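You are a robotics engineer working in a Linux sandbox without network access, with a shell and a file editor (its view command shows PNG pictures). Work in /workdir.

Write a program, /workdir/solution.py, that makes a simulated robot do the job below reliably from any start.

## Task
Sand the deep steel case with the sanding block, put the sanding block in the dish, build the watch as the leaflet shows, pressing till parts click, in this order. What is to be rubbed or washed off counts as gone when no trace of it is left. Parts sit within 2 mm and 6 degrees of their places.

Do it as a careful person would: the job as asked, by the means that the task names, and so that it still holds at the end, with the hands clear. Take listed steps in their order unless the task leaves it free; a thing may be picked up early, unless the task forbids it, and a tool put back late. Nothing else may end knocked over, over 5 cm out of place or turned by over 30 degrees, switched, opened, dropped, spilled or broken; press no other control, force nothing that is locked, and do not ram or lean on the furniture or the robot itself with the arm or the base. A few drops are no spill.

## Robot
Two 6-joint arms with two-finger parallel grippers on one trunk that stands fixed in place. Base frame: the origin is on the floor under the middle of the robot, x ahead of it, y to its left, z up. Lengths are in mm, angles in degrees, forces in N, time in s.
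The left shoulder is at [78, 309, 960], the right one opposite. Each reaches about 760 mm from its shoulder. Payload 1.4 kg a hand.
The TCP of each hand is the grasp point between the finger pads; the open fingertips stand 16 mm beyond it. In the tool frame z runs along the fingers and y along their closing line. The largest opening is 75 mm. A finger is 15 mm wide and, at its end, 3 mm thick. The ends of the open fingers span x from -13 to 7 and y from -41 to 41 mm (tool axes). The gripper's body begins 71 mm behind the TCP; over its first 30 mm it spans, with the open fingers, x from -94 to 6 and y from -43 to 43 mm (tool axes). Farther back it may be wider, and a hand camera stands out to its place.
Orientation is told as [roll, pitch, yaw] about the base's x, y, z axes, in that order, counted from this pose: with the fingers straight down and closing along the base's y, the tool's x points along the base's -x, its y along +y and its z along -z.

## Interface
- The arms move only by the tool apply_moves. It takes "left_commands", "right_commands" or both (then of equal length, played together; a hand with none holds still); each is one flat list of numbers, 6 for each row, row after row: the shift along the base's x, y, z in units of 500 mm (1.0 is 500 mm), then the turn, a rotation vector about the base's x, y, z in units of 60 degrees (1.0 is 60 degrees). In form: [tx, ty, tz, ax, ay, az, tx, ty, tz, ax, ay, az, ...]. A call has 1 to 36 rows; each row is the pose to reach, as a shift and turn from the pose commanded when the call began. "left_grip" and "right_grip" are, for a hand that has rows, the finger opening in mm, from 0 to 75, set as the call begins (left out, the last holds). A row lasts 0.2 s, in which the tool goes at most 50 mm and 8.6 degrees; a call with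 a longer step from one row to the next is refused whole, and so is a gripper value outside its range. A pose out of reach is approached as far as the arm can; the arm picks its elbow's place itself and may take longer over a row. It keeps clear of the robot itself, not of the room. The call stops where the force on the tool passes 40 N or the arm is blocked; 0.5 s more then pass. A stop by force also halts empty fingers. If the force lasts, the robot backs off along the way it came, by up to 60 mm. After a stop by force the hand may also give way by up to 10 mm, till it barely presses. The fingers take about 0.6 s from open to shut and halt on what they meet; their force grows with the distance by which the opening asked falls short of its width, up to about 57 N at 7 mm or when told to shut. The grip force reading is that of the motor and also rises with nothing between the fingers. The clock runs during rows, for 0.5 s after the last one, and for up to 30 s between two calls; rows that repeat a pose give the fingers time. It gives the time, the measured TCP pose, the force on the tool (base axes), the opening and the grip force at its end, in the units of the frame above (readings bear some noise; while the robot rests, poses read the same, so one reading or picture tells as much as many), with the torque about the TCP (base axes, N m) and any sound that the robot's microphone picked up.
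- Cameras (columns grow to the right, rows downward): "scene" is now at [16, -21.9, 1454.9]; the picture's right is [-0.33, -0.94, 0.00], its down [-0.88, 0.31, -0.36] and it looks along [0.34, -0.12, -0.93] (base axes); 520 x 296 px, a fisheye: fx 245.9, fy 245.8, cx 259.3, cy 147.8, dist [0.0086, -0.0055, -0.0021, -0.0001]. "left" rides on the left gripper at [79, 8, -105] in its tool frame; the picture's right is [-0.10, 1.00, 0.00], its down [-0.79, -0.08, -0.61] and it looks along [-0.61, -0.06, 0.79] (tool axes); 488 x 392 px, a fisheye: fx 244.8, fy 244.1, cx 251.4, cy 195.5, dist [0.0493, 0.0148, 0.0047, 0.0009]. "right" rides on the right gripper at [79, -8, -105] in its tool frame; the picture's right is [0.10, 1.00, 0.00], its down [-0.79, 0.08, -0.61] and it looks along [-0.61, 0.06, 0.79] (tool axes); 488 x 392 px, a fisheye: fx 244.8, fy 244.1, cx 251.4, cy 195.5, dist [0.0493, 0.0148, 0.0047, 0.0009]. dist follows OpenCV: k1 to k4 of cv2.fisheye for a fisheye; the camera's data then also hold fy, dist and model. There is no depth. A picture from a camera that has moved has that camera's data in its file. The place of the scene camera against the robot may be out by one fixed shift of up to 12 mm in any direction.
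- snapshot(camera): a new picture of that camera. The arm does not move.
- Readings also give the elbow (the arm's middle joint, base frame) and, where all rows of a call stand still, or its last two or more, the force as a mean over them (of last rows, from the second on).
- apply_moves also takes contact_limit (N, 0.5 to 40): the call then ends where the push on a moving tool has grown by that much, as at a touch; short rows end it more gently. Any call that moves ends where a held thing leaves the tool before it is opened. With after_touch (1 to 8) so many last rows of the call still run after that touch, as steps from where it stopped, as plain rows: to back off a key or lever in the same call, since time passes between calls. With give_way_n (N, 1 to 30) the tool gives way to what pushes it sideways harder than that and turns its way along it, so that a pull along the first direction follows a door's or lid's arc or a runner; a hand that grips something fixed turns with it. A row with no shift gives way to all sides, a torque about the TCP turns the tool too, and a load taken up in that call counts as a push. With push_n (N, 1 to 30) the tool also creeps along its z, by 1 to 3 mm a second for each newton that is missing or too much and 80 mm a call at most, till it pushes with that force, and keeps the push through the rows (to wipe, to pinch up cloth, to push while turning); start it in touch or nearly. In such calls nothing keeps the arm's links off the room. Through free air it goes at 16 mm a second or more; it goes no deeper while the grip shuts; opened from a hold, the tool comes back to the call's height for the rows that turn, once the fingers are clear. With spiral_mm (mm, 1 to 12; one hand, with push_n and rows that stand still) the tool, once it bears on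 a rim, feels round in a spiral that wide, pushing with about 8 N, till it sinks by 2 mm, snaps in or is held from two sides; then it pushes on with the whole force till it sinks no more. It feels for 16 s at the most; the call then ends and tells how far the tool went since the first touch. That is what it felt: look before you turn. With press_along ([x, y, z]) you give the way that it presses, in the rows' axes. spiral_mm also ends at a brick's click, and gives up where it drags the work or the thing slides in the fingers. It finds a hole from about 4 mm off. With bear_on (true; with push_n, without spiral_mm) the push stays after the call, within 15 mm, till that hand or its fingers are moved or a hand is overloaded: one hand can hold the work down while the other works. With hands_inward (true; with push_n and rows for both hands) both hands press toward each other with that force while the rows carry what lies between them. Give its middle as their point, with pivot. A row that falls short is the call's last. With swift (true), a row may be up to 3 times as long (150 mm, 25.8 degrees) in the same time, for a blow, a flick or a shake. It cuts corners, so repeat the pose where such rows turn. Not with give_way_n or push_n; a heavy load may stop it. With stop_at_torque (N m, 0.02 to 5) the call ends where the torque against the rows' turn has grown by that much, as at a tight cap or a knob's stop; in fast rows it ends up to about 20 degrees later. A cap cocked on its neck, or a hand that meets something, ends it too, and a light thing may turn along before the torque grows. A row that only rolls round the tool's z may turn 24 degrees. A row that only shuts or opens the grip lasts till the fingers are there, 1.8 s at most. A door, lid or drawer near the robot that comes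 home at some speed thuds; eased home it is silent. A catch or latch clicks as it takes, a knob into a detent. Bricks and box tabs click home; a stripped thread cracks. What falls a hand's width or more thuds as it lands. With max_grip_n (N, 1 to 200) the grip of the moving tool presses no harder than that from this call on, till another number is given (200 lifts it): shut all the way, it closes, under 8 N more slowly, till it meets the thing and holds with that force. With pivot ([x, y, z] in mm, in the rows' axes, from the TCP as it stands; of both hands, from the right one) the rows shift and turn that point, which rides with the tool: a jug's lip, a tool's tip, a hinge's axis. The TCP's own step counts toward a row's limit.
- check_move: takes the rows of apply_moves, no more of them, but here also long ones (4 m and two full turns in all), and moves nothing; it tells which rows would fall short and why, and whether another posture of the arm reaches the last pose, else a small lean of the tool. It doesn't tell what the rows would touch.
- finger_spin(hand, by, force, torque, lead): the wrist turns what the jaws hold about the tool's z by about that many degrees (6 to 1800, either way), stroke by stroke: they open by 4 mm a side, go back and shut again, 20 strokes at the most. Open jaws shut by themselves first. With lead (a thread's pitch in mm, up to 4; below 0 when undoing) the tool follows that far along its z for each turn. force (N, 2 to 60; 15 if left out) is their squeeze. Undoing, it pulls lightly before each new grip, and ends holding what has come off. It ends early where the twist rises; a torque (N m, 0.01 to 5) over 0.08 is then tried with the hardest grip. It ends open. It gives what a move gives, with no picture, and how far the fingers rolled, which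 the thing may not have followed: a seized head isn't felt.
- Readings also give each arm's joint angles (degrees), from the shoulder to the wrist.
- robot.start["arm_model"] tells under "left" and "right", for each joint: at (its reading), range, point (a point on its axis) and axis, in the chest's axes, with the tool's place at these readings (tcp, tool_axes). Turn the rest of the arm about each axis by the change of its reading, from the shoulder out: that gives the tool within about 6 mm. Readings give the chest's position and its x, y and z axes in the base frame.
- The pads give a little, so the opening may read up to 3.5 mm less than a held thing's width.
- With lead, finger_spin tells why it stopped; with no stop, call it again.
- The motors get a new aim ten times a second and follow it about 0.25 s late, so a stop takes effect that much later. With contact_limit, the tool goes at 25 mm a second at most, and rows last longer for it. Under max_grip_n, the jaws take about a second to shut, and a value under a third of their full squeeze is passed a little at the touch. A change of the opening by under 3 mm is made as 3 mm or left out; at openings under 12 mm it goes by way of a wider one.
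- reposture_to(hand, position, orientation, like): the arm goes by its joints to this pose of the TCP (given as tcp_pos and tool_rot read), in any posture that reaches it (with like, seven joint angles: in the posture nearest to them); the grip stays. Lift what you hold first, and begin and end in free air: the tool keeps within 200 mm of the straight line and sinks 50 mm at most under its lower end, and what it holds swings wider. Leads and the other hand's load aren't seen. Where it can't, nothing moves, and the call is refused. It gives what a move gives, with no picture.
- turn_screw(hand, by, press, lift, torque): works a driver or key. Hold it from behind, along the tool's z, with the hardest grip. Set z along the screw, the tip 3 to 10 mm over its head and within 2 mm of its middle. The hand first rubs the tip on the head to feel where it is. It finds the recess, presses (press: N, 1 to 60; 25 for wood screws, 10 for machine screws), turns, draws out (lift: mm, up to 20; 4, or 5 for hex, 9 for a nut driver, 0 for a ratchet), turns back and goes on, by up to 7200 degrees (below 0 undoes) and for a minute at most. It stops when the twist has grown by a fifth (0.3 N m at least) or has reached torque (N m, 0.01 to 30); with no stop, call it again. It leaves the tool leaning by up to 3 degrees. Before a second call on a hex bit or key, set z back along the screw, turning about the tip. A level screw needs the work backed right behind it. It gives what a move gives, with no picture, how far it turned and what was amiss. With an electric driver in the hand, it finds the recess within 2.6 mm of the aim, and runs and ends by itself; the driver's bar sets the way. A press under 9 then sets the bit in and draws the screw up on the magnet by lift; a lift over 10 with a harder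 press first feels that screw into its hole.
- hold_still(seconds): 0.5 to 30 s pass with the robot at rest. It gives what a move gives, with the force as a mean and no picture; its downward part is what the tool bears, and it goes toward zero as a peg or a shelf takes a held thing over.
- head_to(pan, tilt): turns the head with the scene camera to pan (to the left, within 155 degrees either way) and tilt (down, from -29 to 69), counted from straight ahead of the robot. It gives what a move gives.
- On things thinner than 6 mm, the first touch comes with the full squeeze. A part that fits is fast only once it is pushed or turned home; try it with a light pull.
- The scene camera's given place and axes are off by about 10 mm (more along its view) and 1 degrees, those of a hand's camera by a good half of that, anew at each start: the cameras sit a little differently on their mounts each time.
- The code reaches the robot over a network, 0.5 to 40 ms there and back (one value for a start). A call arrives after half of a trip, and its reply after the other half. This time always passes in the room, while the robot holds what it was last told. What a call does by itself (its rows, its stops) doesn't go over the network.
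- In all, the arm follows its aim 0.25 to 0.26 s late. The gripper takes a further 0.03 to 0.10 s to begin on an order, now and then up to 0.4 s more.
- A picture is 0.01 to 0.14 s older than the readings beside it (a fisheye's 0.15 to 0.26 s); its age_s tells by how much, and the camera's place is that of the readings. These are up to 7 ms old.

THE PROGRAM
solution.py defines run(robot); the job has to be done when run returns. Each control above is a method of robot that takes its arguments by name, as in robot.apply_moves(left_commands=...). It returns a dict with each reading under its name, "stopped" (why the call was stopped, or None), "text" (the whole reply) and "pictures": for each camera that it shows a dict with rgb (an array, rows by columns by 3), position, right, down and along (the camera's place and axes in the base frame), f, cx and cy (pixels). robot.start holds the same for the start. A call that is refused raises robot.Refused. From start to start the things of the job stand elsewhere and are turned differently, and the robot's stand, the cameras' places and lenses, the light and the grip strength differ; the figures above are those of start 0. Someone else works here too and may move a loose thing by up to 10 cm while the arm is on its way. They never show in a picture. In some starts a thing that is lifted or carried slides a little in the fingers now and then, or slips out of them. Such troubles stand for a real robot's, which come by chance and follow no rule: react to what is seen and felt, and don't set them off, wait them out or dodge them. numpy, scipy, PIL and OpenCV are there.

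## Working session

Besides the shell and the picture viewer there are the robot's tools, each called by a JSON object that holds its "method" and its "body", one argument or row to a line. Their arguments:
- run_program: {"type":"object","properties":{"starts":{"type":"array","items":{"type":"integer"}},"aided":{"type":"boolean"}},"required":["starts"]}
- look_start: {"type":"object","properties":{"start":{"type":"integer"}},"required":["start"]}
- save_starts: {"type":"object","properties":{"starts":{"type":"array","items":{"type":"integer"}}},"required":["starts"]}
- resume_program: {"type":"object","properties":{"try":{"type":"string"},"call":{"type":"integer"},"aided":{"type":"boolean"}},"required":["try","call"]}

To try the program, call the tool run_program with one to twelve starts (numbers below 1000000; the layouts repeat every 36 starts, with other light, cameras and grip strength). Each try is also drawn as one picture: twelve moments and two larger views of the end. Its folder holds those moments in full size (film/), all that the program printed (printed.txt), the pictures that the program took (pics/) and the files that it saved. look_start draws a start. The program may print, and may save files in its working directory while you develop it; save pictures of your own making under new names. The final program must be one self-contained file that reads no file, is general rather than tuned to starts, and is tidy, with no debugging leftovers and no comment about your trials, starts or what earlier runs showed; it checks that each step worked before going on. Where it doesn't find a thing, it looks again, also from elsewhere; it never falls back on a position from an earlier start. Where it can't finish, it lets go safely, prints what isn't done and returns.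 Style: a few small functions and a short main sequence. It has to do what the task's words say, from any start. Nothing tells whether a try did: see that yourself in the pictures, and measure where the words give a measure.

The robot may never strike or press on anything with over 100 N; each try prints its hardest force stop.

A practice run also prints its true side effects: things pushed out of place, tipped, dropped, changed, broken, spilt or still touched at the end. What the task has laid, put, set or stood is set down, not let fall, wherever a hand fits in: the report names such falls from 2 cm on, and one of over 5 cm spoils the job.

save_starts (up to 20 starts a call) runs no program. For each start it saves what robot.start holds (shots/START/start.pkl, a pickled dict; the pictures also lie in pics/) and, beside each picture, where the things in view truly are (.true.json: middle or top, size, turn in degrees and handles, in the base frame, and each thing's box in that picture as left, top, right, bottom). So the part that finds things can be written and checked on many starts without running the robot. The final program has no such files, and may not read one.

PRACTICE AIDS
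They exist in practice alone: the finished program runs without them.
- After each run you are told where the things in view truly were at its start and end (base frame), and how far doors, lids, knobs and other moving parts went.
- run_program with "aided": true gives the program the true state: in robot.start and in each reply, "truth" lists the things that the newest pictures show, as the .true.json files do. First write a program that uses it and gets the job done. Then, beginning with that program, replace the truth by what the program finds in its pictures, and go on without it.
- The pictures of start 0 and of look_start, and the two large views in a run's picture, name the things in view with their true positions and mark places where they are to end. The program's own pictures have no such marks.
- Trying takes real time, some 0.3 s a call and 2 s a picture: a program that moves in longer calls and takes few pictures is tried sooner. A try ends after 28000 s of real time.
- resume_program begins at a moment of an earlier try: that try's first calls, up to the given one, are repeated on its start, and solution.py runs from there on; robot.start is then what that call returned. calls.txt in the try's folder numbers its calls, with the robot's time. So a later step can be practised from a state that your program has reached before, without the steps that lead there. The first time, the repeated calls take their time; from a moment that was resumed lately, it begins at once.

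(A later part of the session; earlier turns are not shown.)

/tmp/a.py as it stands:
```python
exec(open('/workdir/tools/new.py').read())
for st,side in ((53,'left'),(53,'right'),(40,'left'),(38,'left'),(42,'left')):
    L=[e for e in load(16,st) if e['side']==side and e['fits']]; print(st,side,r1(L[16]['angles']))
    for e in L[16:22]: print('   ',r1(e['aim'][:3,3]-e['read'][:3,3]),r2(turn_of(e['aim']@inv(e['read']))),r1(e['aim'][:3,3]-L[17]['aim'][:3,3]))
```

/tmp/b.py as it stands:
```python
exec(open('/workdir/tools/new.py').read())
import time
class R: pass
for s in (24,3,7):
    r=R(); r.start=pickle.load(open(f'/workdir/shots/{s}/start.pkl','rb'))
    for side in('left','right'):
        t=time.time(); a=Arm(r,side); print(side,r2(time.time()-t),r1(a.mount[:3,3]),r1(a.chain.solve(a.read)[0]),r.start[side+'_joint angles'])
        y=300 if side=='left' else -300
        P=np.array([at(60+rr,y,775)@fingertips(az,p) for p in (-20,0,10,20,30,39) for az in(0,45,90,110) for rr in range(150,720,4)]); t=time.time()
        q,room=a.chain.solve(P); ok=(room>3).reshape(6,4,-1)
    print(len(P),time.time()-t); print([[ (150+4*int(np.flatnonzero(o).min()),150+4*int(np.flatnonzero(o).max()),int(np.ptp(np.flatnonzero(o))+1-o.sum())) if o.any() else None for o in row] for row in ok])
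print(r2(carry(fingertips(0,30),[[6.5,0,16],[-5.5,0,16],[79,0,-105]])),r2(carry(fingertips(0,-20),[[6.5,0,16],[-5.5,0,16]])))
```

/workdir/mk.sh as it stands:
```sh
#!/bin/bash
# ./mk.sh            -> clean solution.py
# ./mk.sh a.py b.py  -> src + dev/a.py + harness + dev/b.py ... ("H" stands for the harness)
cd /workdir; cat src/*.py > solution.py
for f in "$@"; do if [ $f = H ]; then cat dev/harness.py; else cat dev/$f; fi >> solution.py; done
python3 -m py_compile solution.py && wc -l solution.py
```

```bash
cd /workdir; cat src/70_handle.py src/80_job.py; cat dev/harness.py
```

```text
# ------------------------------------------------------------------ looking around

OVERVIEW = [(-110, 0, 235), (-85, 70, 235), (-85, -70, 235), (-165, 0, 215), (-130, 105, 215), (-130, -105, 215)]
ALONG_LUGS = [(x, side * y, 165) for x, y in ((0, 75), (-30, 75), (-45, 100), (-60, 130)) for side in (1, -1)]
SURVEY = {"left": [(40, 130), (-70, 190), (-150, 40)], "right": [(-150, -130), (-130, -300), (0, -220)]}


def look_at(bench, point, eyes=OVERVIEW, arms=None):
    """Takes a picture of a point with a hand's camera at one of these offsets from it."""
    camera = np.array([79, 0, -105])
    poses = np.array([frame(fingertips(yaw, lean)[:3, :3], np.add(point, eye)) @ at(*-camera)
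                      for eye in eyes for yaw in range(-105, 106, 15) for lean in LEANS])
    x, y, z = ((inv(poses) @ [*point, 1])[:, :3] - camera).T
    astray = ((np.degrees(np.arctan2(-x, z)) - 14) / 6) ** 2 + (np.degrees(np.arctan2(y, z)) / 15) ** 2
    arm, index = cheapest(bench, poses, 75, astray, arms=arms or [arm for arm in bench.arms if arm.load])
    bench.use(arm)
    arm.travel(poses[index], None if arm.load else 75)
    return bench.look(arm)


def survey(bench):
    """Looks over the table with both arms and notes where the loose things lie."""
    views = []
    for arm in bench.arms:
        if any(other.load for other in bench.arms if other is not arm):
            continue
        for point in ((450, 0, TABLE), (540, 0, TABLE), (470, 90, TABLE), (470, -90, TABLE)):
            if not arm.tied:
                view = look_at(bench, point if bench.holder.pose is None else bench.holder.middle + point - (450, 0, TABLE), arms=[arm])
                views += [view] * arm.tied
        if not arm.tied:
            raise Trouble("the holder is not to be seen")
        views += [look_at(bench, carry(bench.holder.pose, (x, y, 0)), arms=[arm]) for x, y in SURVEY[arm.side]]
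    for thing in bench.loose:
        if not bench.holding(thing):
            bench.detect(views, thing)


def search(bench, thing):
    """Looks for a thing around its last place, then all over the table."""
    last, thing.pose = bench.holder.middle - (100, 0, 0) if thing.pose is None else thing.middle, None
    for offset in ((0, 0), (-70, 70), (-70, -70), (50, 70), (50, -70)):
        view = look_at(bench, (*last[:2] + offset, TABLE))
        for tray in bench.loose[:3]:
            if tray is not thing:
                bench.detect([view], tray)
        if bench.detect([view], thing):
            return
    survey(bench)
    if thing.pose is None:
        raise Trouble(f"the {thing.name} is not to be seen")


# ------------------------------------------------------------------ handling

def persist(step, *arguments, tries=6):
    """Repeats a step that runs into trouble."""
    for left in reversed(range(tries)):
        try:
            return step(*arguments)
        except Trouble as trouble:
            if not left:
                raise
            print(f"trying again: {trouble}")


def settle(arm, goal, point, within, below=0.0):
    """Brings a point of the tool to where goal(), which looks each time, wants it: within mm across and in height."""
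    def near():
        miss = carry(arm.pose, point) - carry(pose, point)
        return (np.array([norm(miss[:2]), abs(miss[2])]) < np.multiply(within, 1 + attempt / 8)).all()

    pose = goal()
    for attempt in range(14):
        arm.arrive(at(z=-below) @ pose)
        if near() or attempt % 3 == 2:
            pose = goal()
            if near():
                return
    raise Trouble("the hand does not get to its place")


def hover(bench, thing, places, extra, then):
    """Brings the best hand over the thing and makes sure of where it lies; gives the arm and its hold."""
    watcher = None
    for _ in range(6):
        arm, hold, _ = route(bench, thing, places, extra, then)
        gap = inv(arm.pose) @ thing.pose @ hold
        if arm is watcher and norm(turn_of(gap)) < 12 and apart(arm.pose, thing.pose @ hold) < 20:
            return arm, hold
        bench.use(arm)
        arm.travel(thing.pose @ hold, thing.width + 10)
        watcher = arm if bench.refresh(bench.look(arm), thing) else search(bench, thing)
    raise Trouble(f"the {thing.name} does not stay where it was seen")


def take(bench, thing, places, extra=0.0, then=None):
    """Grips and lifts a thing with a hold that serves for one of the places."""
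    def goal():
        if not bench.detect([bench.look(arm)], thing, anywhere=False):
            raise Trouble(f"the {thing.name} is gone")
        return thing.pose @ hold

    if thing.pose is None:
        search(bench, thing)
    arm, hold = hover(bench, thing, places, extra, then)
    seen = [thing.pose @ hold]
    settle(arm, lambda: seen.pop() if seen else goal(), (0, 0, 16), (1.6, .9 + thing.sink / 3))
    if thing.sink:
        arm.rise(-thing.sink, 3)
    arm.grip(0, 8, max_grip_n=thing.force)
    if abs(arm.width - thing.width) > 3.5:
        arm.grip(thing.width + 10)
        raise Trouble(f"the fingers missed the {thing.name}")
    arm.load, arm.held = thing, inv(arm.pose) @ thing.pose
    arm.rise(20, 6)
    bench.look(arm)


def land(bench, arm, base, place, within):
    """Lowers the load to a place on the base thing, till it touches."""
    def goal():
        view = bench.look(arm)
        if base is bench.case:
            bench.watch_case(view)
        elif base in bench.loose and not bench.detect([view], base, anywhere=False):
            search(bench, base)
            raise Trouble(f"the {base.name} had moved")
        return base.pose @ place @ inv(arm.held)

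    arm.travel(base.pose @ place @ inv(arm.held))
    settle(arm, goal, arm.held[:3, 3], (within, 3.5), 1.5 if base is bench.case else 4)


def let_go(arm):
    thing, arm.load = arm.load, None
    thing.pose = arm.pose @ arm.held
    arm.grip(thing.width + 9, 5)
    arm.rise(8, 4)
    arm.rise(17)


def set_aside(bench, arm, spot):
    land(bench, arm, bench.holder, inv(bench.holder.pose) @ spot, 3)
    let_go(arm)


def fetch(bench, thing, base, places, extra=0.0, then=None):
    """Gets the thing into a hand that reaches one of the places on the base thing; gives the arm and the place."""
    for _ in range(4):
        if not bench.holding(thing):
            take(bench, thing, base.pose @ places, extra, then)
        arm, _, goal = route(bench, thing, base.pose @ places, extra)
        if isinstance(goal, int):
            return arm, places[goal]
        set_aside(bench, arm, goal)
    raise Trouble(f"no hand gets the {thing.name} to the {base.name}")


def press(bench, part, spots, opening):
    """Presses down on a part with the fingertips at one of these spots, harder and harder; tells whether it clicks."""
    def goal():
        bench.look(arm)
        return poses[index]

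    poses = np.array([part.pose @ spot @ fingertips(yaw, lean) for spot in spots for yaw in range(0, 360, 15) for lean in LEANS])
    arm, index = cheapest(bench, poses, opening, skip=part)
    bench.use(arm)
    arm.travel(poses[index], opening)
    settle(arm, goal, (0, 0, 16), (1.0, 3.5), 1.5)
    touch, arm.heard = arm.aim, ""
    for force, step in ((10, 8), (17, 8), (24, 20), (33, 45), (39, 45)):
        if not arm.play([arm.straining(arm.angles, -force * UP, (0, 0, 16))] * 2, step) or "snap" in arm.heard:
            break
    arm.play([touch], 14)
    arm.rise(25)
    return "snap" in arm.heard


# ------------------------------------------------------------------ the job

def turns(place, step=30):
    return np.array([place @ at(yaw=yaw) for yaw in range(0, 360, step)])


ON_RIM, IN_DISH = turns(at(z=RIM)), turns(at(z=DISH_FLOOR))


def rust_map(bench):
    """A picture of the case's floor in which rust is bright."""
    view = look_at(bench, bench.case.pose[:3, 3], ALONG_LUGS)
    bench.watch_case(view)
    x, y = np.mgrid[-18:18:.5, -18:18:.5]
    points = carry(bench.case.pose, np.dstack([x, y, 0 * x + 2.6]))
    pixels, eye = view.project(points), carry(inv(bench.case.pose), view.pose[:3, 3])
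    over_rim = np.dstack([x, y]) + eye[:2] * (RIM - 2.6) / eye[2]
    shown = (view.shows(pixels) & (np.hypot(x, y) < 16.5) & (norm(over_rim, axis=2) < 17)).astype(np.float32)
    red, _, blue = cv2.GaussianBlur(view.sample(pixels), (0, 0), 1.2).transpose(2, 0, 1)
    brown = (red - blue) / (red + blue + 1)
    return shown * (brown - cv2.GaussianBlur(brown * shown, (0, 0), 6) / (cv2.GaussianBlur(shown, (0, 0), 6) + 1e-6))


def rust_left(before, now):
    """The share of the first map's rust that the worst side of the case still has."""
    x, y = np.mgrid[-18:18:.5, -18:18:.5]
    sides = [abs(wrap(np.degrees(np.arctan2(y, x)) - side)) < 50 for side in range(0, 360, 45)]
    return max((before * now)[side].sum() / ((before ** 2)[side].sum() + .1 * (before ** 2).sum()) for side in sides)


def rub(arm, rim, loops, force=9.0):
    """Moves the block round on the case's rim. It leans a little into the offset, so that its trailing end is free."""
    phases = np.linspace(0, 2 * np.pi, 8, endpoint=False)
    offsets = np.c_[5 * np.sin(phases), -11 * np.cos(phases), 0 * phases]
    headings = np.c_[5 * np.cos(phases), 11 * np.sin(phases), 0 * phases]
    aims = []
    for offset, heading in zip(offsets, headings):
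        pose = rim @ frame(turn([0, .3 * offset[0], 0]), offset) @ inv(arm.held)
        push = force * (.33 * rim[:3, :3] @ heading / norm(heading) - UP)
        aims.append(arm.straining(arm.joints(pose), push, arm.held[:3, 3]))
    touch = arm.aim
    done = arm.play([arm.straining(arm.angles, -force * UP, arm.held[:3, 3])], 12) and arm.play(aims * loops)
    arm.play([arm.straining(arm.joints(rim @ inv(arm.held)), -force * UP, arm.held[:3, 3])] * 2, 12)
    arm.play([touch], 12)
    arm.rise(15)
    if not done:
        raise Trouble("the block caught on the case")


def sand_once(bench):
    arm, place = fetch(bench, bench.block, bench.case, ON_RIM, then=bench.dish.pose @ IN_DISH)
    land(bench, arm, bench.case, place, 1.2)
    rub(arm, bench.case.pose @ place, 27)


def sand(bench):
    """Sands till the rust no longer shows, and half as long again for its last traces."""
    persist(fetch, bench, bench.block, bench.case, ON_RIM, 0.0, bench.dish.pose @ IN_DISH)
    before, rounds = persist(rust_map, bench), 0
    while rounds < 3 or rust_left(before, persist(rust_map, bench)) > .12:
        persist(sand_once, bench)
        rounds += 1
        if rounds > 14:
            raise Trouble("the rust does not come off")
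    for _ in range(rounds // 2 + 1):
        persist(sand_once, bench)


def clear_dish(bench):
    """Lays a strap that is in the way on the bare table."""
    for strap in (bench.buckle, bench.tail):
        if strap.pose is None or bench.dish.pose is None:
            continue
        points = carry(inv(bench.dish.pose) @ strap.pose, strap.edges[:, :3])
        if bench.holding(strap) or (norm(points[:, :2], axis=1) < 36).any():
            spots = inv(bench.holder.pose) @ free_spots(bench, strap)
            arm, place = fetch(bench, strap, bench.holder, spots)
            set_aside(bench, arm, bench.holder.pose @ place)


def put_block_away(bench):
    if bench.dish.pose is None:
        search(bench, bench.dish)
    arm, place = fetch(bench, bench.block, bench.dish, IN_DISH)
    land(bench, arm, bench.dish, place, 3)
    let_go(arm)
    if not bench.refresh(bench.look(arm), bench.block) or apart(bench.block.pose, bench.dish.pose) > 15:
        raise Trouble("the block is not in the dish")


def lay_on_case(bench, part, places, extra=0.0, within=.7):
    """Sets a part down at its seat; gives how far from it the part is then seen."""
    arm, place = fetch(bench, part, bench.case, places, extra)
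    land(bench, arm, bench.case, place, within)
    let_go(arm)
    return bench.look(arm)


def drop_in(bench, part):
    """The ring and the dial lie loose on the floor of the case."""
    view = lay_on_case(bench, part, turns(part.seat) if part is bench.ring else part.seat[None], within=1.0)
    floor = bench.case.pose @ at(z=2.8)
    pose, quality = view.fit(part, floor, (1.5, 1.5, 1, 1, 1, .01), (4, 3, 2, 2), bench.others(part))
    if likeness(view, part, pose) < .25 or apart(pose, floor) > 2.5:
        raise Trouble(f"the {part.name} is not in the case")
    part.pose = turned_to_twelve(view, pose) if part is bench.dial else pose
    bench.loose.remove(part)


def click_in(bench, part, places, extra, spots, opening):
    view = lay_on_case(bench, part, places, extra)
    if not bench.detect([view], part, anywhere=False):
        raise Trouble(f"the {part.name} is not on the case")
    if not press(bench, part, spots, opening):
        raise Trouble(f"the {part.name} did not click")
    bench.loose.remove(part)


def fit_strap(bench, strap):
    rolls = np.array([0, 7, -7, 14, -14])
    places = np.array([strap.seat @ frame(turn([roll, 0, 0]), (0, 0, abs(roll) / 10)) for roll in rolls])
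    click_in(bench, strap, places, abs(rolls) / 3.5, [at(x, 0, 3.6) for x in (6, 8, 11)], 0)


def finish(bench):
    """Sets down what is still held and takes the hands away."""
    for arm in bench.arms:
        try:
            if arm.load:
                spots = inv(bench.holder.pose) @ free_spots(bench, arm.load)
                set_aside(bench, arm, bench.holder.pose @ fetch(bench, arm.load, bench.holder, spots)[1])
            arm.park()
        except Trouble as trouble:
            print(f"the {arm.side} hand is not clear: {trouble}")


def run(robot):
    bench = Bench(robot)
    steps = [("finding the things", survey), ("clearing the dish", clear_dish), ("sanding the case", sand),
             ("putting the block in the dish", put_block_away),
             ("looking at the case", rust_map),
             ("fitting the ring", drop_in, bench.ring), ("fitting the dial", drop_in, bench.dial),
             ("fitting the glass", click_in, bench.glass, turns(bench.glass.seat), 0.0, [at(z=5)], 8),
             ("fitting the bezel", click_in, bench.bezel, turns(bench.bezel.seat), 0.0, [at(z=6.8)], 39),
             ("fitting the buckle strap", fit_strap, bench.buckle), ("fitting the tail strap", fit_strap, bench.tail)]
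    for number, (name, step, *arguments) in enumerate(steps):
        try:
            persist(step, bench, *arguments)
        except Trouble as trouble:
            print(f"{trouble}; not done: {', '.join(name for name, *_ in steps[number:])}")
            break
    finish(bench)

# ================================================================== DEV HARNESS
import pickle, builtins, functools, time, traceback
np.set_printoptions(linewidth=220, suppress=True)
_out = open('log.txt', 'w'); LOG = []; TRUTH = {}; CLOCK = [0]; DEPTH = [0]; BENCH = []; SPY = []; QUIET = [True]; CALLS = [0]
def r1(x): return np.round(x, 1)
def r2(x): return np.round(x, 2)
def say(*a): builtins.print(f'{CLOCK[0]:6.1f}', ' ' * DEPTH[0], *a, file=_out, flush=True)
def print(*a): say('PRINT', *a); builtins.print(*a)
def P(T): return f'({T[0,3]:.1f} {T[1,3]:.1f} {T[2,3]-TABLE:.1f} yaw {yaw_of(T):.1f} tilt {min(tilt_of(T),180-tilt_of(T)):.1f})'
def show(x):
    if isinstance(x, Thing): return x.name
    if isinstance(x, Arm): return x.side
    if isinstance(x, View): return f'#{getattr(x,"index","?")}'
    if isinstance(x, np.ndarray): return P(x) if x.shape == (4, 4) else str(r2(x)) if x.size < 8 else '.'
    if isinstance(x, (list, tuple)): return '[' + ' '.join(map(show, x)) + ']' if len(x) < 5 else '.'
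    if isinstance(x, (float, np.floating)): return f'{x:.2f}'
    return str(x) if isinstance(x, (int, str, bool, np.bool_, type(None))) else '.'
def traced(f, name, quiet=False):
    @functools.wraps(f)
    def g(*a, **k):
        if not quiet: say('>', name, *[show(x) for x in a if show(x) != '.'], f'@{CALLS[0]}')
        DEPTH[0] += 1
        try: r = f(*a, **k)
        except Exception as e: DEPTH[0] -= 1; say('!', name, repr(e)); raise
        DEPTH[0] -= 1
        if quiet: say('=', name, *[show(x) for x in a if show(x) != '.'], '->', show(r))
        elif r is not None: say('<', name, show(r))
        return r
    return g
NAMES = {'holder': 'deep steel case', 'case': 'deep steel case', 'parts board': 'watch parts board', 'dial': 'dial movement', 'glass': 'domed watch glass', 'bezel': 'fluted bezel'}
def true_text(name):
    t = SPY[0].seen.get(NAMES.get(name, name))
    return '' if not t or 'centre' not in t else f"T[{t['centre'][0]:.0f} {t['centre'][1]:.0f} {t['foot_top_z'][0]-740:.0f}..{t['foot_top_z'][1]-740:.0f} yaw {t.get('yaw')} tilt {t.get('tilt')}]"
class Spy:
    def __init__(s, robot): s.robot = robot; s.start = robot.start; s.Refused = robot.Refused; s.truth(robot.start); SPY.append(s)
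    def truth(s, d):
        s.seen = {t['name']: t for t in d.get('truth') or [] if 'centre' in t or 'top' in t}; TRUTH.update(s.seen)
    def snapshot(s, **k):
        d = s.robot.snapshot(**k); s.truth(d); CALLS[0] += 1; return d
    def apply_moves(s, **k):
        d = s.robot.apply_moves(**k); CLOCK[0] = d['clock']; s.last = d; CALLS[0] += 1
        extra = [l for l in d['text'].split('\n') if not l.startswith(('left_', 'right_', 'chest', 'head', 'clock', 'left joints', 'right joints', 'stops so far')) and 'joints allow' not in l]
        side = 'left' if 'left_commands' in k else 'right'
        if extra: say('   TEXT', extra, d[side + '_wrist_force'], 'width', d[side + '_grip_width'])
        return d
_look = Arm.look
def look(s, *a, **k):
    v = _look(s, *a, **k); v.index = len(LOG); st = [f.name for f in traceback.extract_stack()]
    v.entry = dict(pic=v.picture, side=s.side, read=s.read, errors=s.errors, angles=s.angles, mount=s.mount, width=s.width, balance=s.balance, aim=s.aim,
        truth=dict(s.robot.seen), clock=CLOCK[0], tag='/'.join(n for n in st[-14:] if n in TAGS), load=s.load and s.load.name, held=s.held, fits=[], view=v,
        things={t.name: t.pose for t in BENCH[0].things})
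    LOG.append(v.entry); return v
Arm.look = look
_fit = View.fit
def fit(s, thing, guess, *a, **k):
    pose, q = _fit(s, thing, guess, *a, **k)
    if hasattr(s, 'entry'):
        s.entry['fits'].append((thing.name, guess, pose, q, s.pose)); d = inv(guess) @ pose; s.last_fit = (q, d)
    return pose, q
View.fit = fit
_init = Bench.__init__
def init(s, robot): BENCH.append(s); _init(s, robot)
Bench.__init__ = init
def dtext(d): return f'{r1(d[:3,3])}{r1(turn_of(d))}'
_blook = Bench.look
def blook(s, arm):
    e0 = arm.pose; h0 = arm.held; v = _blook(s, arm); F = v.entry['fits']; h = [f for f in F if f[0] == 'holder']
    txt = f'look #{v.index} {arm.side} {P(arm.pose @ at(z=16))} holder {max([f[3] for f in h], default=0):.2f} shift {r1(arm.pose[:3,3]-e0[:3,3])}'
    if arm.load: txt += f' | load q {F[-1][3]:.2f} d {dtext(arm.held @ inv(h0))} at {P(arm.load.pose)} {true_text(arm.load.name)}'
    say(txt); return v
Bench.look = blook
_bfit = Bench.fit; SCORES = []
def bfit(s, view, thing, guess, *a):
    r = _bfit(s, view, thing, guess, *a); SCORES.append((r[0], view.last_fit[0] if hasattr(view, 'last_fit') else 0, r[1], view.index)); return r
Bench.fit = bfit
_detect = Bench.detect
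def detect(s, views, thing, anywhere=True):
    del SCORES[:]; old = thing.pose; r = _detect(s, views, thing, anywhere); S = sorted(SCORES, key=lambda f: -f[0])
    if S:
        nxt = [f[0] for f in S if apart(f[2], S[0][2]) > 10][:1]
        say(f'  detect {thing.name} {"any" if anywhere else ""} {"ok" if r else "NO"} #{S[0][3]} {S[0][0]:.2f} q {S[0][1]:.2f} next {r2(nxt)} {P(S[0][2])}', '' if old is None else f'moved {r1(S[0][2][:3,3]-old[:3,3])}', true_text(thing.name))
    else: say(f'  detect {thing.name} nothing')
    return r
Bench.detect = detect
_wc = Bench.watch_case
def wc(s, view):
    old = s.case.pose; _wc(s, view)
    if s.case.pose is not old: say('  case', P(s.case.pose), true_text('case'))
Bench.watch_case = wc
_arrive = Arm.arrive
def arrive(s, pose, *a):
    _arrive(s, pose, *a); say('  arrive', r1((s.pose @ at(z=16))[:3, 3] - (pose @ at(z=16))[:3, 3]), r1(turn_of(s.pose @ inv(pose))))
Arm.arrive = arrive
_route = route
def route(bench, thing, *a):
    t = time.process_time(); arm, hold, goal = _route(bench, thing, *a)
    say(f'route {thing.name} {arm.side} tool {P(thing.pose @ hold)} lean {-np.degrees(np.arcsin(hold[2,0])):.0f} goal {show(goal)} cpu {time.process_time()-t:.1f}'); return arm, hold, goal
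TAGS = 'survey search look_at hover take land let_go set_aside fetch press rust_map rub sand_once sand clear_dish put_block_away drop_in click_in fit_strap finish'.split()
for _n in TAGS:
    if _n in globals() and _n not in ('look_at', 'hover', 'fetch'): globals()[_n] = traced(globals()[_n], _n)
TAGS += ['settle', 'lay_on_case']
rust_left = traced(rust_left, 'rust_left', True)
_run = run
def run(robot):
    t = time.process_time()
    try: _run(Spy(robot))
    except Exception: say(traceback.format_exc()); builtins.print('CRASH', traceback.format_exc().splitlines()[-1])
    finally:
        say('END cpu', time.process_time() - t)
        for e in LOG: v = e.pop('view'); e['pose'] = v.pose; e['balance'] = v.balance
        pickle.dump(LOG, open('log.pkl', 'wb'))
```

```bash
cd /workdir; cat dev/nosand.py; ./mk.sh nosand.py H
```

```text
def sand(bench): pass
1405 solution.py
```

{"method": "run_program", "body": {
  "starts": [24],
  "aided": true
}}

```text
start 24: the program ran to its end; ended at 487 s after 207 calls; force stops 0; side effects: none; picture: runs/017_start24/film.png
truly, at the start (base frame, mm): sanding block middle [349.0, 115.0, 751.0], turned -127.0 degrees; deep steel case middle [472.0, 100.0, 768.0], turned -90.0 degrees; dish top [480.0, -125.0, 744.0], turned -90.0 degrees; movement ring middle [416.0, 302.0, 759.0], turned -120.0 degrees; dial movement middle [381.0, 241.0, 760.0], turned 170.0 degrees; domed watch glass middle [367.0, 330.0, 759.0], turned -120.0 degrees; fluted bezel middle [332.0, 269.0, 760.0], turned -120.0 degrees; buckle strap middle [321.0, -181.0, 742.0], turned 14.0 degrees; tail strap middle [347.0, -25.0, 759.0], turned -92.0 degrees; strap rest middle [325.0, -25.0, 748.0], turned -92.0 degrees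; watch parts board middle [374.0, 285.0, 749.0], turned -120.0 degrees; dish middle [480.0, -125.0, 747.0], turned -90.0 degrees; watch leaflet middle [655.0, 77.0, 873.0], turned -94.0 degrees; red tin middle [390.0, -345.0, 752.0], turned -80.0 degrees
truly, at the end (base frame, mm): sanding block middle [479.0, -128.0, 755.0], turned -150.0 degrees; deep steel case middle [472.0, 100.0, 768.0], turned -90.0 degrees; dish top [480.0, -125.0, 744.0], turned -90.0 degrees; movement ring middle [416.0, 302.0, 759.0], turned -120.0 degrees; dial movement middle [381.0, 241.0, 760.0], turned 170.0 degrees; domed watch glass middle [367.0, 330.0, 759.0], turned -120.0 degrees; fluted bezel middle [332.0, 269.0, 760.0], turned -120.0 degrees; buckle strap middle [321.0, -181.0, 742.0], turned 14.0 degrees; tail strap middle [347.0, -25.0, 759.0], turned -92.0 degrees; parcel box left front ear middle [369.0, -442.0, 741.0], turned to -0.0 degrees (shut 90.0, open 0.0); red tin middle [390.0, -345.0, 752.0], turned -80.0 degrees; parcel box inner wall middle [321.0, -570.0, 741.0], turned to 0.0 degrees (shut 90.0, open 0.0); parcel box wall top middle [346.0, -570.0, 741.0], turned to -0.0 degrees (shut 90.0, open 0.0); watch parts board middle [374.0, 285.0, 749.0], turned -120.0 degrees; parcel box front wall middle [371.0, -570.0, 741.0], turned to -0.0 degrees (shut 90.0, open 0.0); parcel box left side middle [461.0, -442.0, 741.0], turned to 0.0 degrees (shut 90.0, open 0.0)
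truly, parts that move: parcel box left front ear turns from 90 (shut) to 0 (open) degrees: -0 at the start, -0 to -0 on the way, -0 at the end; parcel box left side turns from 90 (shut) to 0 (open) degrees: 0 at the start, 0 to 0 on the way, 0 at the end; parcel box inner wall turns from 90 (shut) to 0 (open) degrees: 0 at the start, 0 to 0 on the way, 0 at the end; parcel box wall top turns from 90 (shut) to 0 (open) degrees: -0 at the start, -0 to -0 on the way, -0 at the end; parcel box front wall turns from 90 (shut) to 0 (open) degrees: -0 at the start, -0 to -0 on the way, -0 at the end; parcel box left back ear turns from 90 (shut) to 0 (open) degrees: 0 at the start, 0 to 0 on the way, 0 at the end
solution.py:857: RuntimeWarning: overflow encountered in multiply
  depth = CELL * cv2.distanceTransform(1 - covered, cv2.DIST_L2, 5)
trying again: the movement ring does not stay where it was seen
trying again: the movement ring does not stay where it was seen
trying again: the movement ring does not stay where it was seen
trying again: the movement ring does not stay where it was seen
trying again: the movement ring does not stay where it was seen
the movement ring does not stay where it was seen; not done: fitting the ring, fitting the dial, fitting the glass, fitting the bezel, fitting the buckle strap, fitting the tail strap
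```

```bash
cd /workdir; cut -c1-230 runs/017_start24/log.txt | head -150
```

```text
   0.0  > survey @0
  19.0   look #0 left (431.0 20.9 128.4 yaw 16.6 tilt 9.3) holder 0.87 shift [-0.3 -5.   0.3]
  24.9   look #1 left (494.2 227.2 126.5 yaw -0.1 tilt 7.2) holder 0.94 shift [0.9 1.6 2.4]
  31.3   look #2 left (385.7 287.3 123.7 yaw 0.1 tilt 7.6) holder 0.92 shift [ 2.1  0.  -1.8]
  36.7   look #3 left (303.3 139.4 126.0 yaw -0.2 tilt 7.7) holder 0.90 shift [-0.8  1.6  0.2]
  58.3   look #4 right (422.0 32.3 144.9 yaw 50.5 tilt 19.5) holder 0.83 shift [  2.8 -21.1  -0.7]
  65.2   look #5 right (304.3 -34.3 124.5 yaw 0.2 tilt 7.6) holder 0.80 shift [0. 0. 0.]
  71.0   look #6 right (327.9 -193.3 122.8 yaw 0.2 tilt 6.4) holder 0.74 shift [ 4.7  9.9 -3. ]
  77.4   look #7 right (452.3 -122.1 124.2 yaw -0.3 tilt 9.0) holder 0.88 shift [-2.2  1.5 -3.1]
  77.4     detect parts board any ok #2 0.90 q 1.00 next [0.38] (372.6 281.6 0.4 yaw 60.3 tilt 0.7)  T[374 285 0..19 yaw -120.0 tilt 0]
  77.4     detect strap rest any ok #5 0.77 q 0.95 next [0.34] (319.8 -36.1 1.6 yaw 88.2 tilt 2.0)  T[325 -25 0..17 yaw -92.0 tilt 0]
  77.4     detect dish any ok #7 0.88 q 1.00 next [] (479.4 -128.0 -1.4 yaw 90.6 tilt 0.6)  T[480 -125 0..14 yaw -90.0 tilt 0]
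  77.4     detect sanding block any ok #0 0.97 q 1.00 next [0.44] (346.6 111.8 0.6 yaw 53.4 tilt 0.5)  T[349 115 0..22 yaw -127.0 tilt 0]
  77.4     detect tail strap any ok #5 0.87 q 0.91 next [0.71] (347.9 20.9 16.2 yaw -96.0 tilt 9.2)  T[347 -25 17..21 yaw -92.0 tilt 0]
  77.4     detect buckle strap any ok #6 0.77 q 0.79 next [0.51] (353.4 -177.0 13.6 yaw -166.2 tilt 10.6)  T[321 -181 0..4 yaw 14.0 tilt 0]
  77.4     detect movement ring any NO #2 0.26 q 1.00 next [0.14] (414.3 298.2 16.9 yaw -0.0 tilt 0.7)  T[416 302 17..22 yaw -120.0 tilt 0]
  77.4     detect dial any ok #2 0.95 q 1.00 next [0.14] (379.8 237.0 17.2 yaw -100.5 tilt 0.8)  T[381 241 17..24 yaw 170.0 tilt 0]
  77.4     detect glass any NO #6 0.38 q 0.42 next [0.33] (237.2 -386.1 17.0 yaw 90.0 tilt 0.1)  T[367 330 17..22 yaw -120.0 tilt 0]
  77.4     detect bezel any ok #2 0.44 q 0.90 next [0.25] (330.9 265.1 17.9 yaw 60.3 tilt 0.7)  T[332 269 17..24 yaw -120.0 tilt 0]
  77.4  > clear_dish @21
  77.4  > sand @21
  77.4  > put_block_away @21
  77.4   > take sanding block 0.00 None @21
  77.4    route sanding block right tool (347.5 112.8 23.3 yaw 53.4 tilt 7.6) lean 8 goal 10 cpu 0.1
  93.6    look #8 right (353.5 117.2 41.1 yaw 52.3 tilt 7.8) holder 0.79 shift [ 3.3  3.  -7. ]
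  93.6      detect sanding block any ok #8 0.84 q 0.88 next [0.26] (353.2 112.6 -2.3 yaw 52.8 tilt 0.7) moved [ 6.6  0.8 -2.9] T[349 115 0..22 yaw -127.0 tilt 0]
  93.6    route sanding block right tool (354.2 113.8 20.5 yaw 52.8 tilt 7.3) lean 8 goal 10 cpu 0.1
  97.5      arrive [ 0.8 -0.8 -1.6] [-0.4 -0.1 -0.3]
 100.8      arrive [ 0.5 -0.8  0.3] [-0.1 -0.2 -0.2]
 100.8    look #9 right (355.0 116.7 3.3 yaw 52.4 tilt 7.4) holder 0.84 shift [-1.   2.3 -1.6]
 100.8      detect sanding block  ok #9 0.67 q 0.78 next [] (355.2 114.8 -4.7 yaw 52.1 tilt 0.8) moved [ 1.9  2.2 -2.4] T[349 115 0..22 yaw -127.0 tilt 0]
 104.4      arrive [-1.2 -1.  -1.2] [-0.3  0.1 -0.2]
 104.4    look #10 right (355.8 116.6 -0.0 yaw 51.7 tilt 6.9) holder 0.85 shift [-0.4  0.2 -1. ]
 104.4      detect sanding block  ok #10 0.61 q 0.72 next [] (354.9 115.4 -5.5 yaw 52.2 tilt 0.8) moved [-0.3  0.5 -0.8] T[349 115 0..22 yaw -127.0 tilt 0]
 108.0      arrive [ 0.6 -1.1  0.4] [ 0.1 -0.1  0. ]
 108.0    look #11 right (357.4 117.3 1.5 yaw 52.2 tilt 7.4) holder 0.86 shift [-0.3  0.3 -0.3]
 108.0      detect sanding block  ok #11 0.73 q 0.82 next [] (354.8 115.3 -6.1 yaw 52.0 tilt 0.6) moved [-0.1 -0.1 -0.6] T[349 115 0..22 yaw -127.0 tilt 0]
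 112.0    look #12 right (353.0 114.7 17.6 yaw 52.6 tilt 6.3) holder 0.94 shift [-3.4 -1.1  2.1] | load q 0.89 d [-0.  -0.   0.2][ 0.1 -0.1  0.2] at (351.0 112.3 9.9 yaw 52.1 tilt 1.7) T[349 113 14..36 yaw -127.0 tilt 1]
 112.0   route sanding block right tool (352.0 113.3 33.5 yaw 52.6 tilt 6.3) lean 8 goal 10 cpu 0.0
 112.0   > land right dish (0.0 0.0 -736.0 yaw -60.0 tilt 0.0) 3 @37
 120.5    look #13 right (480.6 -124.7 55.1 yaw 31.2 tilt 8.1) holder 0.78 shift [0.2 1.5 3.2] | load q 0.97 d [-0.3  0.   0.3][ 0.1 -0.2 -0.1] at (478.2 -125.7 47.1 yaw 30.8 tilt 1.0) T[479 -124 50..73 yaw -149.0 tilt 1]
 120.5      detect dish  ok #13 0.73 q 1.00 next [] (476.8 -128.4 -2.9 yaw 89.9 tilt 0.1) moved [-2.7 -0.4 -1.5] T[480 -125 0..14 yaw -90.0 tilt 0]
 124.5      arrive [1.2 0.1 2.7] [ 0.  -0.2 -0.2]
 124.5    look #14 right (480.4 -127.9 9.7 yaw 30.1 tilt 8.1) holder 0.87 shift [ 0.1 -0.7  1.8] | load q 0.96 d [-0.1 -0.   0.2][-0.2 -0.   0. ] at (478.3 -128.8 1.5 yaw 29.7 tilt 0.4) T[479 -128 4..27 yaw -150.0 tilt 1]
 124.5      detect dish  ok #14 0.70 q 1.00 next [] (477.4 -126.4 -2.7 yaw 89.4 tilt 0.4) moved [0.6 2.  0.2] T[480 -125 0..14 yaw -90.0 tilt 0]
 124.5   > let_go right @43
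 128.9   look #15 right (476.3 -129.9 28.6 yaw 30.1 tilt 7.2) holder 0.87 shift [-0.1 -0.6  0.5]
 128.9     detect dish  ok #15 0.66 q 1.00 next [] (476.8 -127.3 -1.3 yaw 89.2 tilt 0.5) moved [-0.6 -0.9  1.4] T[480 -125 0..14 yaw -90.0 tilt 0]
 128.9     detect sanding block any ok #15 0.84 q 0.90 next [0.38] (477.2 -130.1 3.0 yaw 29.6 tilt 0.2) moved [-1.1 -1.2  1.5] T[479 -128 4..26 yaw -150.0 tilt 0]
 128.9  > rust_map @47
 151.8   look #16 left (469.1 77.3 76.5 yaw -89.4 tilt 8.8) holder 0.89 shift [-0.3 -0.4 -3.2]
 151.8     case (468.3 97.1 21.7 yaw -0.0 tilt 0.0) T[472 100 22..33 yaw -90.0 tilt 0]
 151.8  < rust_map .
 151.8  > drop_in movement ring @53
 151.8   > take movement ring 0.00 None @53
 151.8    > search movement ring @53
 161.0     look #17 left (353.5 78.3 126.3 yaw -0.1 tilt 8.1) holder 0.93 shift [0.2 0.4 1.4]
 161.0       detect parts board any ok #17 0.88 q 0.96 next [0.35] (372.3 283.0 0.5 yaw 60.2 tilt 1.5) moved [-0.3  1.5  0.1] T[374 285 0..19 yaw -120.0 tilt 0]
 161.0       detect strap rest any ok #17 0.87 q 0.99 next [0.] (323.6 -27.8 2.7 yaw 87.7 tilt 1.3) moved [3.9 8.3 1. ] T[325 -25 0..17 yaw -92.0 tilt 0]
 161.0       detect dish any ok #17 0.72 q 1.00 next [] (478.3 -127.6 -0.6 yaw 91.0 tilt 0.2) moved [ 1.6 -0.3  0.7] 
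 161.0       detect movement ring any ok #17 0.99 q 1.00 next [0.42] (414.4 299.6 16.3 yaw 60.2 tilt 1.5)  T[416 302 17..22 yaw -120.0 tilt 0]
 161.0    route movement ring left tool (416.1 299.7 33.8 yaw 0.2 tilt 6.5) lean 8 goal 0 cpu 0.1
 169.2    look #18 left (420.2 297.1 46.6 yaw -0.1 tilt 7.0) holder 0.88 shift [ 1.3 -2.2 -2.5]
 169.2      detect parts board  ok #18 0.84 q 0.98 next [] (375.1 280.4 -1.0 yaw 60.0 tilt 0.9) moved [ 2.7 -2.7 -1.5] T[374 285 0..19 yaw -120.0 tilt 0]
 169.2      detect movement ring any NO #18 0.24 q 0.96 next [0.23] (417.2 296.6 15.4 yaw 60.2 tilt 0.9) moved [ 2.8 -3.  -1. ] T[416 302 17..22 yaw -120.0 tilt 0]
 169.2    > search movement ring @58
 172.4     look #19 left (398.5 300.1 124.4 yaw 0.1 tilt 7.3) holder 0.97 shift [-0.6  1.2  0.6]
 172.4       detect parts board any ok #19 0.91 q 1.00 next [0.48] (374.0 281.4 -0.9 yaw 59.9 tilt 1.0) moved [-1.1  1.1  0.2] T[374 285 0..19 yaw -120.0 tilt 0]
 172.4       detect strap rest any ok #19 0.56 q 0.61 next [0.] (323.4 -26.5 1.9 yaw 87.5 tilt 1.2) moved [-0.2  1.3 -0.8] 
 172.4       detect dish any ok #19 0.75 q 1.00 next [0.53] (476.5 -124.2 -0.3 yaw 90.2 tilt 0.0) moved [-1.9  3.4  0.3] 
 172.4       detect movement ring any ok #19 0.45 q 0.99 next [0.33] (415.8 297.8 15.4 yaw 59.9 tilt 1.0)  T[416 302 17..22 yaw -120.0 tilt 0]
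 172.4    route movement ring left tool (417.3 297.8 33.0 yaw -0.1 tilt 7.0) lean 8 goal 0 cpu 0.1
 177.1    look #20 left (420.5 298.1 48.1 yaw -0.1 tilt 7.5) holder 0.95 shift [ 0.6 -0.6 -0.5]
 177.1      detect parts board  ok #20 0.83 q 0.98 next [] (375.7 280.4 -1.3 yaw 59.8 tilt 0.6) moved [ 1.7 -1.1 -0.5] T[374 285 0..19 yaw -120.0 tilt 0]
 177.1      detect movement ring any NO #20 0.19 q 0.90 next [0.18] (417.8 296.4 15.3 yaw 59.8 tilt 0.6) moved [ 2.  -1.3 -0.1] T[416 302 17..22 yaw -120.0 tilt 0]
 177.1    > search movement ring @62
 180.3     look #21 left (399.0 299.5 124.5 yaw -0.1 tilt 7.3) holder 0.98 shift [-0.6  1.2  0.7]
 180.3       detect parts board any ok #21 0.91 q 1.00 next [0.5] (374.2 281.7 -0.7 yaw 59.9 tilt 0.7) moved [-1.5  1.3  0.6] T[374 285 0..19 yaw -120.0 tilt 0]
 180.3       detect strap rest any ok #21 0.62 q 0.67 next [0.] (322.9 -26.1 1.6 yaw 87.2 tilt 1.1) moved [-0.6  0.4 -0.3] 
 180.3       detect dish any ok #21 0.76 q 1.00 next [0.33] (476.6 -125.4 -1.0 yaw 90.2 tilt 0.1) moved [ 0.1 -1.2 -0.7] 
 180.3       detect movement ring any ok #21 0.56 q 1.00 next [0.38] (416.1 298.0 15.9 yaw 59.9 tilt 0.7)  T[416 302 17..22 yaw -120.0 tilt 0]
 180.3    route movement ring left tool (417.6 298.0 33.5 yaw -0.1 tilt 7.4) lean 8 goal 0 cpu 0.1
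 185.1    look #22 left (421.9 296.8 47.7 yaw -0.3 tilt 7.8) holder 0.95 shift [ 0.6 -0.9 -0.6]
 185.1      detect parts board  ok #22 0.83 q 0.98 next [] (376.0 280.5 -1.4 yaw 59.8 tilt 0.3) moved [ 1.8 -1.2 -0.7] T[374 285 0..19 yaw -120.0 tilt 0]
 185.1      detect movement ring any NO #22 0.19 q 0.90 next [0.17] (417.9 296.7 15.4 yaw 59.8 tilt 0.3) moved [ 1.8 -1.3 -0.5] T[416 302 17..22 yaw -120.0 tilt 0]
 185.1    > search movement ring @66
 188.3     look #23 left (399.9 298.6 123.6 yaw -0.3 tilt 7.5) holder 0.97 shift [-0.9  0.6  0.3]
 188.3       detect parts board any ok #23 0.91 q 1.00 next [0.5] (374.2 281.9 -0.8 yaw 59.9 tilt 0.5) moved [-1.8  1.4  0.6] T[374 285 0..19 yaw -120.0 tilt 0]
 188.3       detect strap rest any ok #23 0.62 q 0.67 next [0.] (323.0 -25.9 1.5 yaw 87.1 tilt 1.1) moved [ 0.1  0.2 -0.1] 
 188.3       detect dish any ok #23 0.73 q 1.00 next [0.37] (476.4 -124.1 -0.4 yaw 90.4 tilt 0.1) moved [-0.2  1.2  0.6] 
 188.3       detect movement ring any ok #23 0.45 q 1.00 next [0.35] (415.9 298.1 15.9 yaw 59.9 tilt 0.5)  T[416 302 17..22 yaw -120.0 tilt 0]
 188.3    route movement ring left tool (417.3 298.1 33.4 yaw -0.1 tilt 7.5) lean 8 goal 0 cpu 0.1
 193.1    look #24 left (420.9 297.1 47.7 yaw -0.4 tilt 7.9) holder 0.94 shift [ 0.5 -1.4 -0.5]
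 193.1      detect parts board  ok #24 0.83 q 0.98 next [] (375.9 280.5 -1.7 yaw 59.8 tilt 0.3) moved [ 1.7 -1.4 -0.9] T[374 285 0..19 yaw -120.0 tilt 0]
 193.1      detect movement ring any NO #24 0.19 q 0.91 next [0.17] (417.6 296.7 15.1 yaw 59.9 tilt 0.3) moved [ 1.7 -1.5 -0.8] T[416 302 17..22 yaw -120.0 tilt 0]
 193.1    > search movement ring @70
 196.3     look #25 left (399.5 298.4 123.4 yaw -0.0 tilt 7.7) holder 0.97 shift [-0.6  0.9  0.6]
 196.3       detect parts board any ok #25 0.91 q 1.00 next [0.5] (374.1 281.7 -1.1 yaw 59.9 tilt 0.5) moved [-1.8  1.2  0.5] T[374 285 0..19 yaw -120.0 tilt 0]
 196.3       detect strap rest any ok #25 0.62 q 0.67 next [0.] (323.0 -25.7 1.4 yaw 87.2 tilt 1.0) moved [ 0.   0.2 -0.1] 
 196.3       detect dish any ok #25 0.75 q 1.00 next [0.37] (476.4 -124.3 -0.3 yaw 90.6 tilt 0.1) moved [-0.1 -0.1  0.1] 
 196.3       detect movement ring any ok #25 0.52 q 1.00 next [0.44] (415.8 298.0 15.6 yaw 59.9 tilt 0.4)  T[416 302 17..22 yaw -120.0 tilt 0]
 196.3    route movement ring left tool (417.2 298.0 33.1 yaw -0.1 tilt 7.6) lean 8 goal 0 cpu 0.2
 201.2    look #26 left (420.9 296.8 47.9 yaw -0.1 tilt 8.0) holder 0.95 shift [ 0.2 -0.6 -0.4]
 201.2      detect parts board  ok #26 0.83 q 0.98 next [] (376.0 280.5 -1.8 yaw 59.8 tilt 0.3) moved [ 1.9 -1.2 -0.7] T[374 285 0..19 yaw -120.0 tilt 0]
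 201.2      detect movement ring any NO #26 0.17 q 0.80 next [0.16] (417.7 296.5 15.0 yaw 59.8 tilt 0.3) moved [ 1.8 -1.5 -0.6] T[416 302 17..22 yaw -120.0 tilt 0]
 201.2    > search movement ring @74
 204.4     look #27 left (399.6 298.5 124.3 yaw -0.1 tilt 7.7) holder 0.98 shift [-0.6  0.9  0.7]
 204.4       detect parts board any ok #27 0.91 q 1.00 next [0.5] (374.1 281.9 -1.1 yaw 59.9 tilt 0.3) moved [-1.9  1.4  0.8] T[374 285 0..19 yaw -120.0 tilt 0]
 204.4       detect strap rest any ok #27 0.62 q 0.67 next [0.] (322.7 -25.5 1.3 yaw 87.2 tilt 1.0) moved [-0.3  0.2 -0.1] 
 204.4       detect dish any ok #27 0.75 q 1.00 next [0.3] (476.6 -125.6 -0.8 yaw 90.5 tilt 0.1) moved [ 0.3 -1.3 -0.5] 
 204.4       detect movement ring any ok #27 0.49 q 0.99 next [0.41] (415.7 298.1 15.8 yaw 59.9 tilt 0.3)  T[416 302 17..22 yaw -120.0 tilt 0]
 204.4    route movement ring left tool (417.0 298.1 33.3 yaw -0.1 tilt 7.7) lean 8 goal 0 cpu 0.2
 209.3    look #28 left (420.9 297.3 47.5 yaw -0.2 tilt 8.1) holder 0.95 shift [ 0.6 -0.8 -0.6]
 209.3      detect parts board  ok #28 0.83 q 0.98 next [] (376.0 280.3 -2.0 yaw 59.8 tilt 0.2) moved [ 1.9 -1.6 -0.9] T[374 285 0..19 yaw -120.0 tilt 0]
 209.3      detect movement ring any NO #28 0.16 q 0.22 next [0.16] (581.8 137.6 -0.4 yaw -90.0 tilt 0.0) moved [ 166.1 -160.5  -16.1] T[416 302 17..22 yaw -120.0 tilt 0]
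 209.3    > search movement ring @78
 212.5     look #29 left (398.9 299.3 124.1 yaw -0.1 tilt 7.6) holder 0.97 shift [-0.9  0.7  0.4]
 212.5       detect parts board any ok #29 0.91 q 1.00 next [0.5] (374.0 281.9 -1.1 yaw 59.9 tilt 0.3) moved [-2.   1.6  0.9] T[374 285 0..19 yaw -120.0 tilt 0]
 212.5       detect strap rest any ok #29 0.62 q 0.67 next [0.] (322.9 -25.6 1.3 yaw 87.2 tilt 0.9) moved [ 0.1 -0.1  0. ] 
 212.5       detect dish any ok #29 0.78 q 1.00 next [0.41] (476.8 -125.8 -0.6 yaw 90.3 tilt 0.0) moved [ 0.1 -0.2  0.2] 
 212.5       detect movement ring any ok #29 0.60 q 1.00 next [0.4] (415.7 298.2 15.8 yaw 59.9 tilt 0.3)  T[416 302 17..22 yaw -120.0 tilt 0]
 212.5   ! take Trouble('the movement ring does not stay where it was seen')
 212.5  ! drop_in Trouble('the movement ring does not stay where it was seen')
 212.5  PRINT trying again: the movement ring does not stay where it was seen
 212.5  > drop_in movement ring @80
 212.5   > take movement ring 0.00 None @80
 212.5    route movement ring left tool (417.0 298.1 33.3 yaw -0.1 tilt 7.7) lean 8 goal 0 cpu 0.1
 217.3    look #30 left (420.8 297.6 47.6 yaw -0.2 tilt 8.0) holder 0.95 shift [ 0.5 -1.  -0.5]
 217.3      detect parts board  ok #30 0.84 q 0.98 next [] (376.0 280.4 -2.2 yaw 59.8 tilt 0.3) moved [ 2.  -1.5 -1.1] T[374 285 0..19 yaw -120.0 tilt 0]
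 217.3      detect movement ring any NO #30 0.23 q 0.93 next [0.19] (418.1 296.4 14.7 yaw 59.9 tilt 0.3) moved [ 2.4 -1.8 -1. ] T[416 302 17..22 yaw -120.0 tilt 0]
 217.3    > search movement ring @82
 220.5     look #31 left (399.6 299.1 124.0 yaw -0.2 tilt 7.6) holder 0.98 shift [-0.6  1.5  0.8]
 220.5       detect parts board any ok #31 0.91 q 1.00 next [0.5] (374.1 281.7 -1.0 yaw 59.9 tilt 0.3) moved [-2.   1.3  1.2] T[374 285 0..19 yaw -120.0 tilt 0]
 220.5       detect strap rest any ok #31 0.62 q 0.67 next [0.] (322.5 -25.4 1.2 yaw 87.1 tilt 0.9) moved [-0.4  0.2 -0.2] 
 220.5       detect dish any ok #31 0.71 q 1.00 next [0.39] (475.9 -124.3 -0.5 yaw 90.2 tilt 0.0) moved [-0.9  1.5  0. ] 
 220.5       detect movement ring any ok #31 0.45 q 1.00 next [0.36] (415.8 298.0 16.0 yaw 59.9 tilt 0.3)  T[416 302 17..22 yaw -120.0 tilt 0]
 220.5    route movement ring left tool (417.1 297.9 33.5 yaw -0.1 tilt 7.8) lean 8 goal 0 cpu 0.2
 225.7    look #32 left (419.7 297.6 46.1 yaw -0.3 tilt 8.0) holder 0.94 shift [ 0.3 -1.  -0.6]
 225.7      detect parts board  ok #32 0.84 q 0.98 next [] (376.1 280.3 -2.1 yaw 59.8 tilt 0.3) moved [ 2.1 -1.5 -1.1] T[374 285 0..19 yaw -120.0 tilt 0]
 225.7      detect movement ring any NO #32 0.29 q 0.31 next [0.26] (552.6 147.6 17.2 yaw 180.0 tilt 0.0) moved [ 136.8 -150.4    1.3] T[416 302 17..22 yaw -120.0 tilt 0]
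 225.7    > search movement ring @86
 228.9     look #33 left (399.1 299.2 123.6 yaw -0.1 tilt 7.7) holder 0.98 shift [-0.5  0.9  0.5]
 228.9       detect parts board any ok #33 0.91 q 1.00 next [0.49] (373.9 281.8 -1.1 yaw 59.9 tilt 0.3) moved [-2.2  1.6  1. ] T[374 285 0..19 yaw -120.0 tilt 0]
 228.9       detect strap rest any ok #33 0.62 q 0.67 next [0.] (322.8 -25.4 1.2 yaw 87.3 tilt 0.9) moved [0.3 0.  0. ] 
 228.9       detect dish any ok #33 0.73 q 1.00 next [0.34] (476.8 -125.5 -0.9 yaw 90.4 tilt 0.0) moved [ 1.  -1.2 -0.3] 
 228.9       detect movement ring any ok #33 0.48 q 1.00 next [0.34] (415.6 298.1 15.9 yaw 59.9 tilt 0.2)  T[416 302 17..22 yaw -120.0 tilt 0]
 228.9    route movement ring left tool (416.8 298.0 33.4 yaw -0.1 tilt 7.8) lean 8 goal 0 cpu 0.1
 233.7    look #34 left (420.1 297.9 48.1 yaw -0.2 tilt 8.2) holder 0.94 shift [ 0.3 -1.5 -0.6]
 233.7      detect parts board  ok #34 0.83 q 0.98 next [] (376.0 280.4 -2.2 yaw 59.8 tilt 0.3) moved [ 2.1 -1.4 -1.1] T[374 285 0..19 yaw -120.0 tilt 0]
 233.7      detect movement ring any NO #34 0.20 q 0.92 next [0.16] (417.8 296.5 15.0 yaw 59.9 tilt 0.3) moved [ 2.3 -1.6 -0.9] T[416 302 17..22 yaw -120.0 tilt 0]
```

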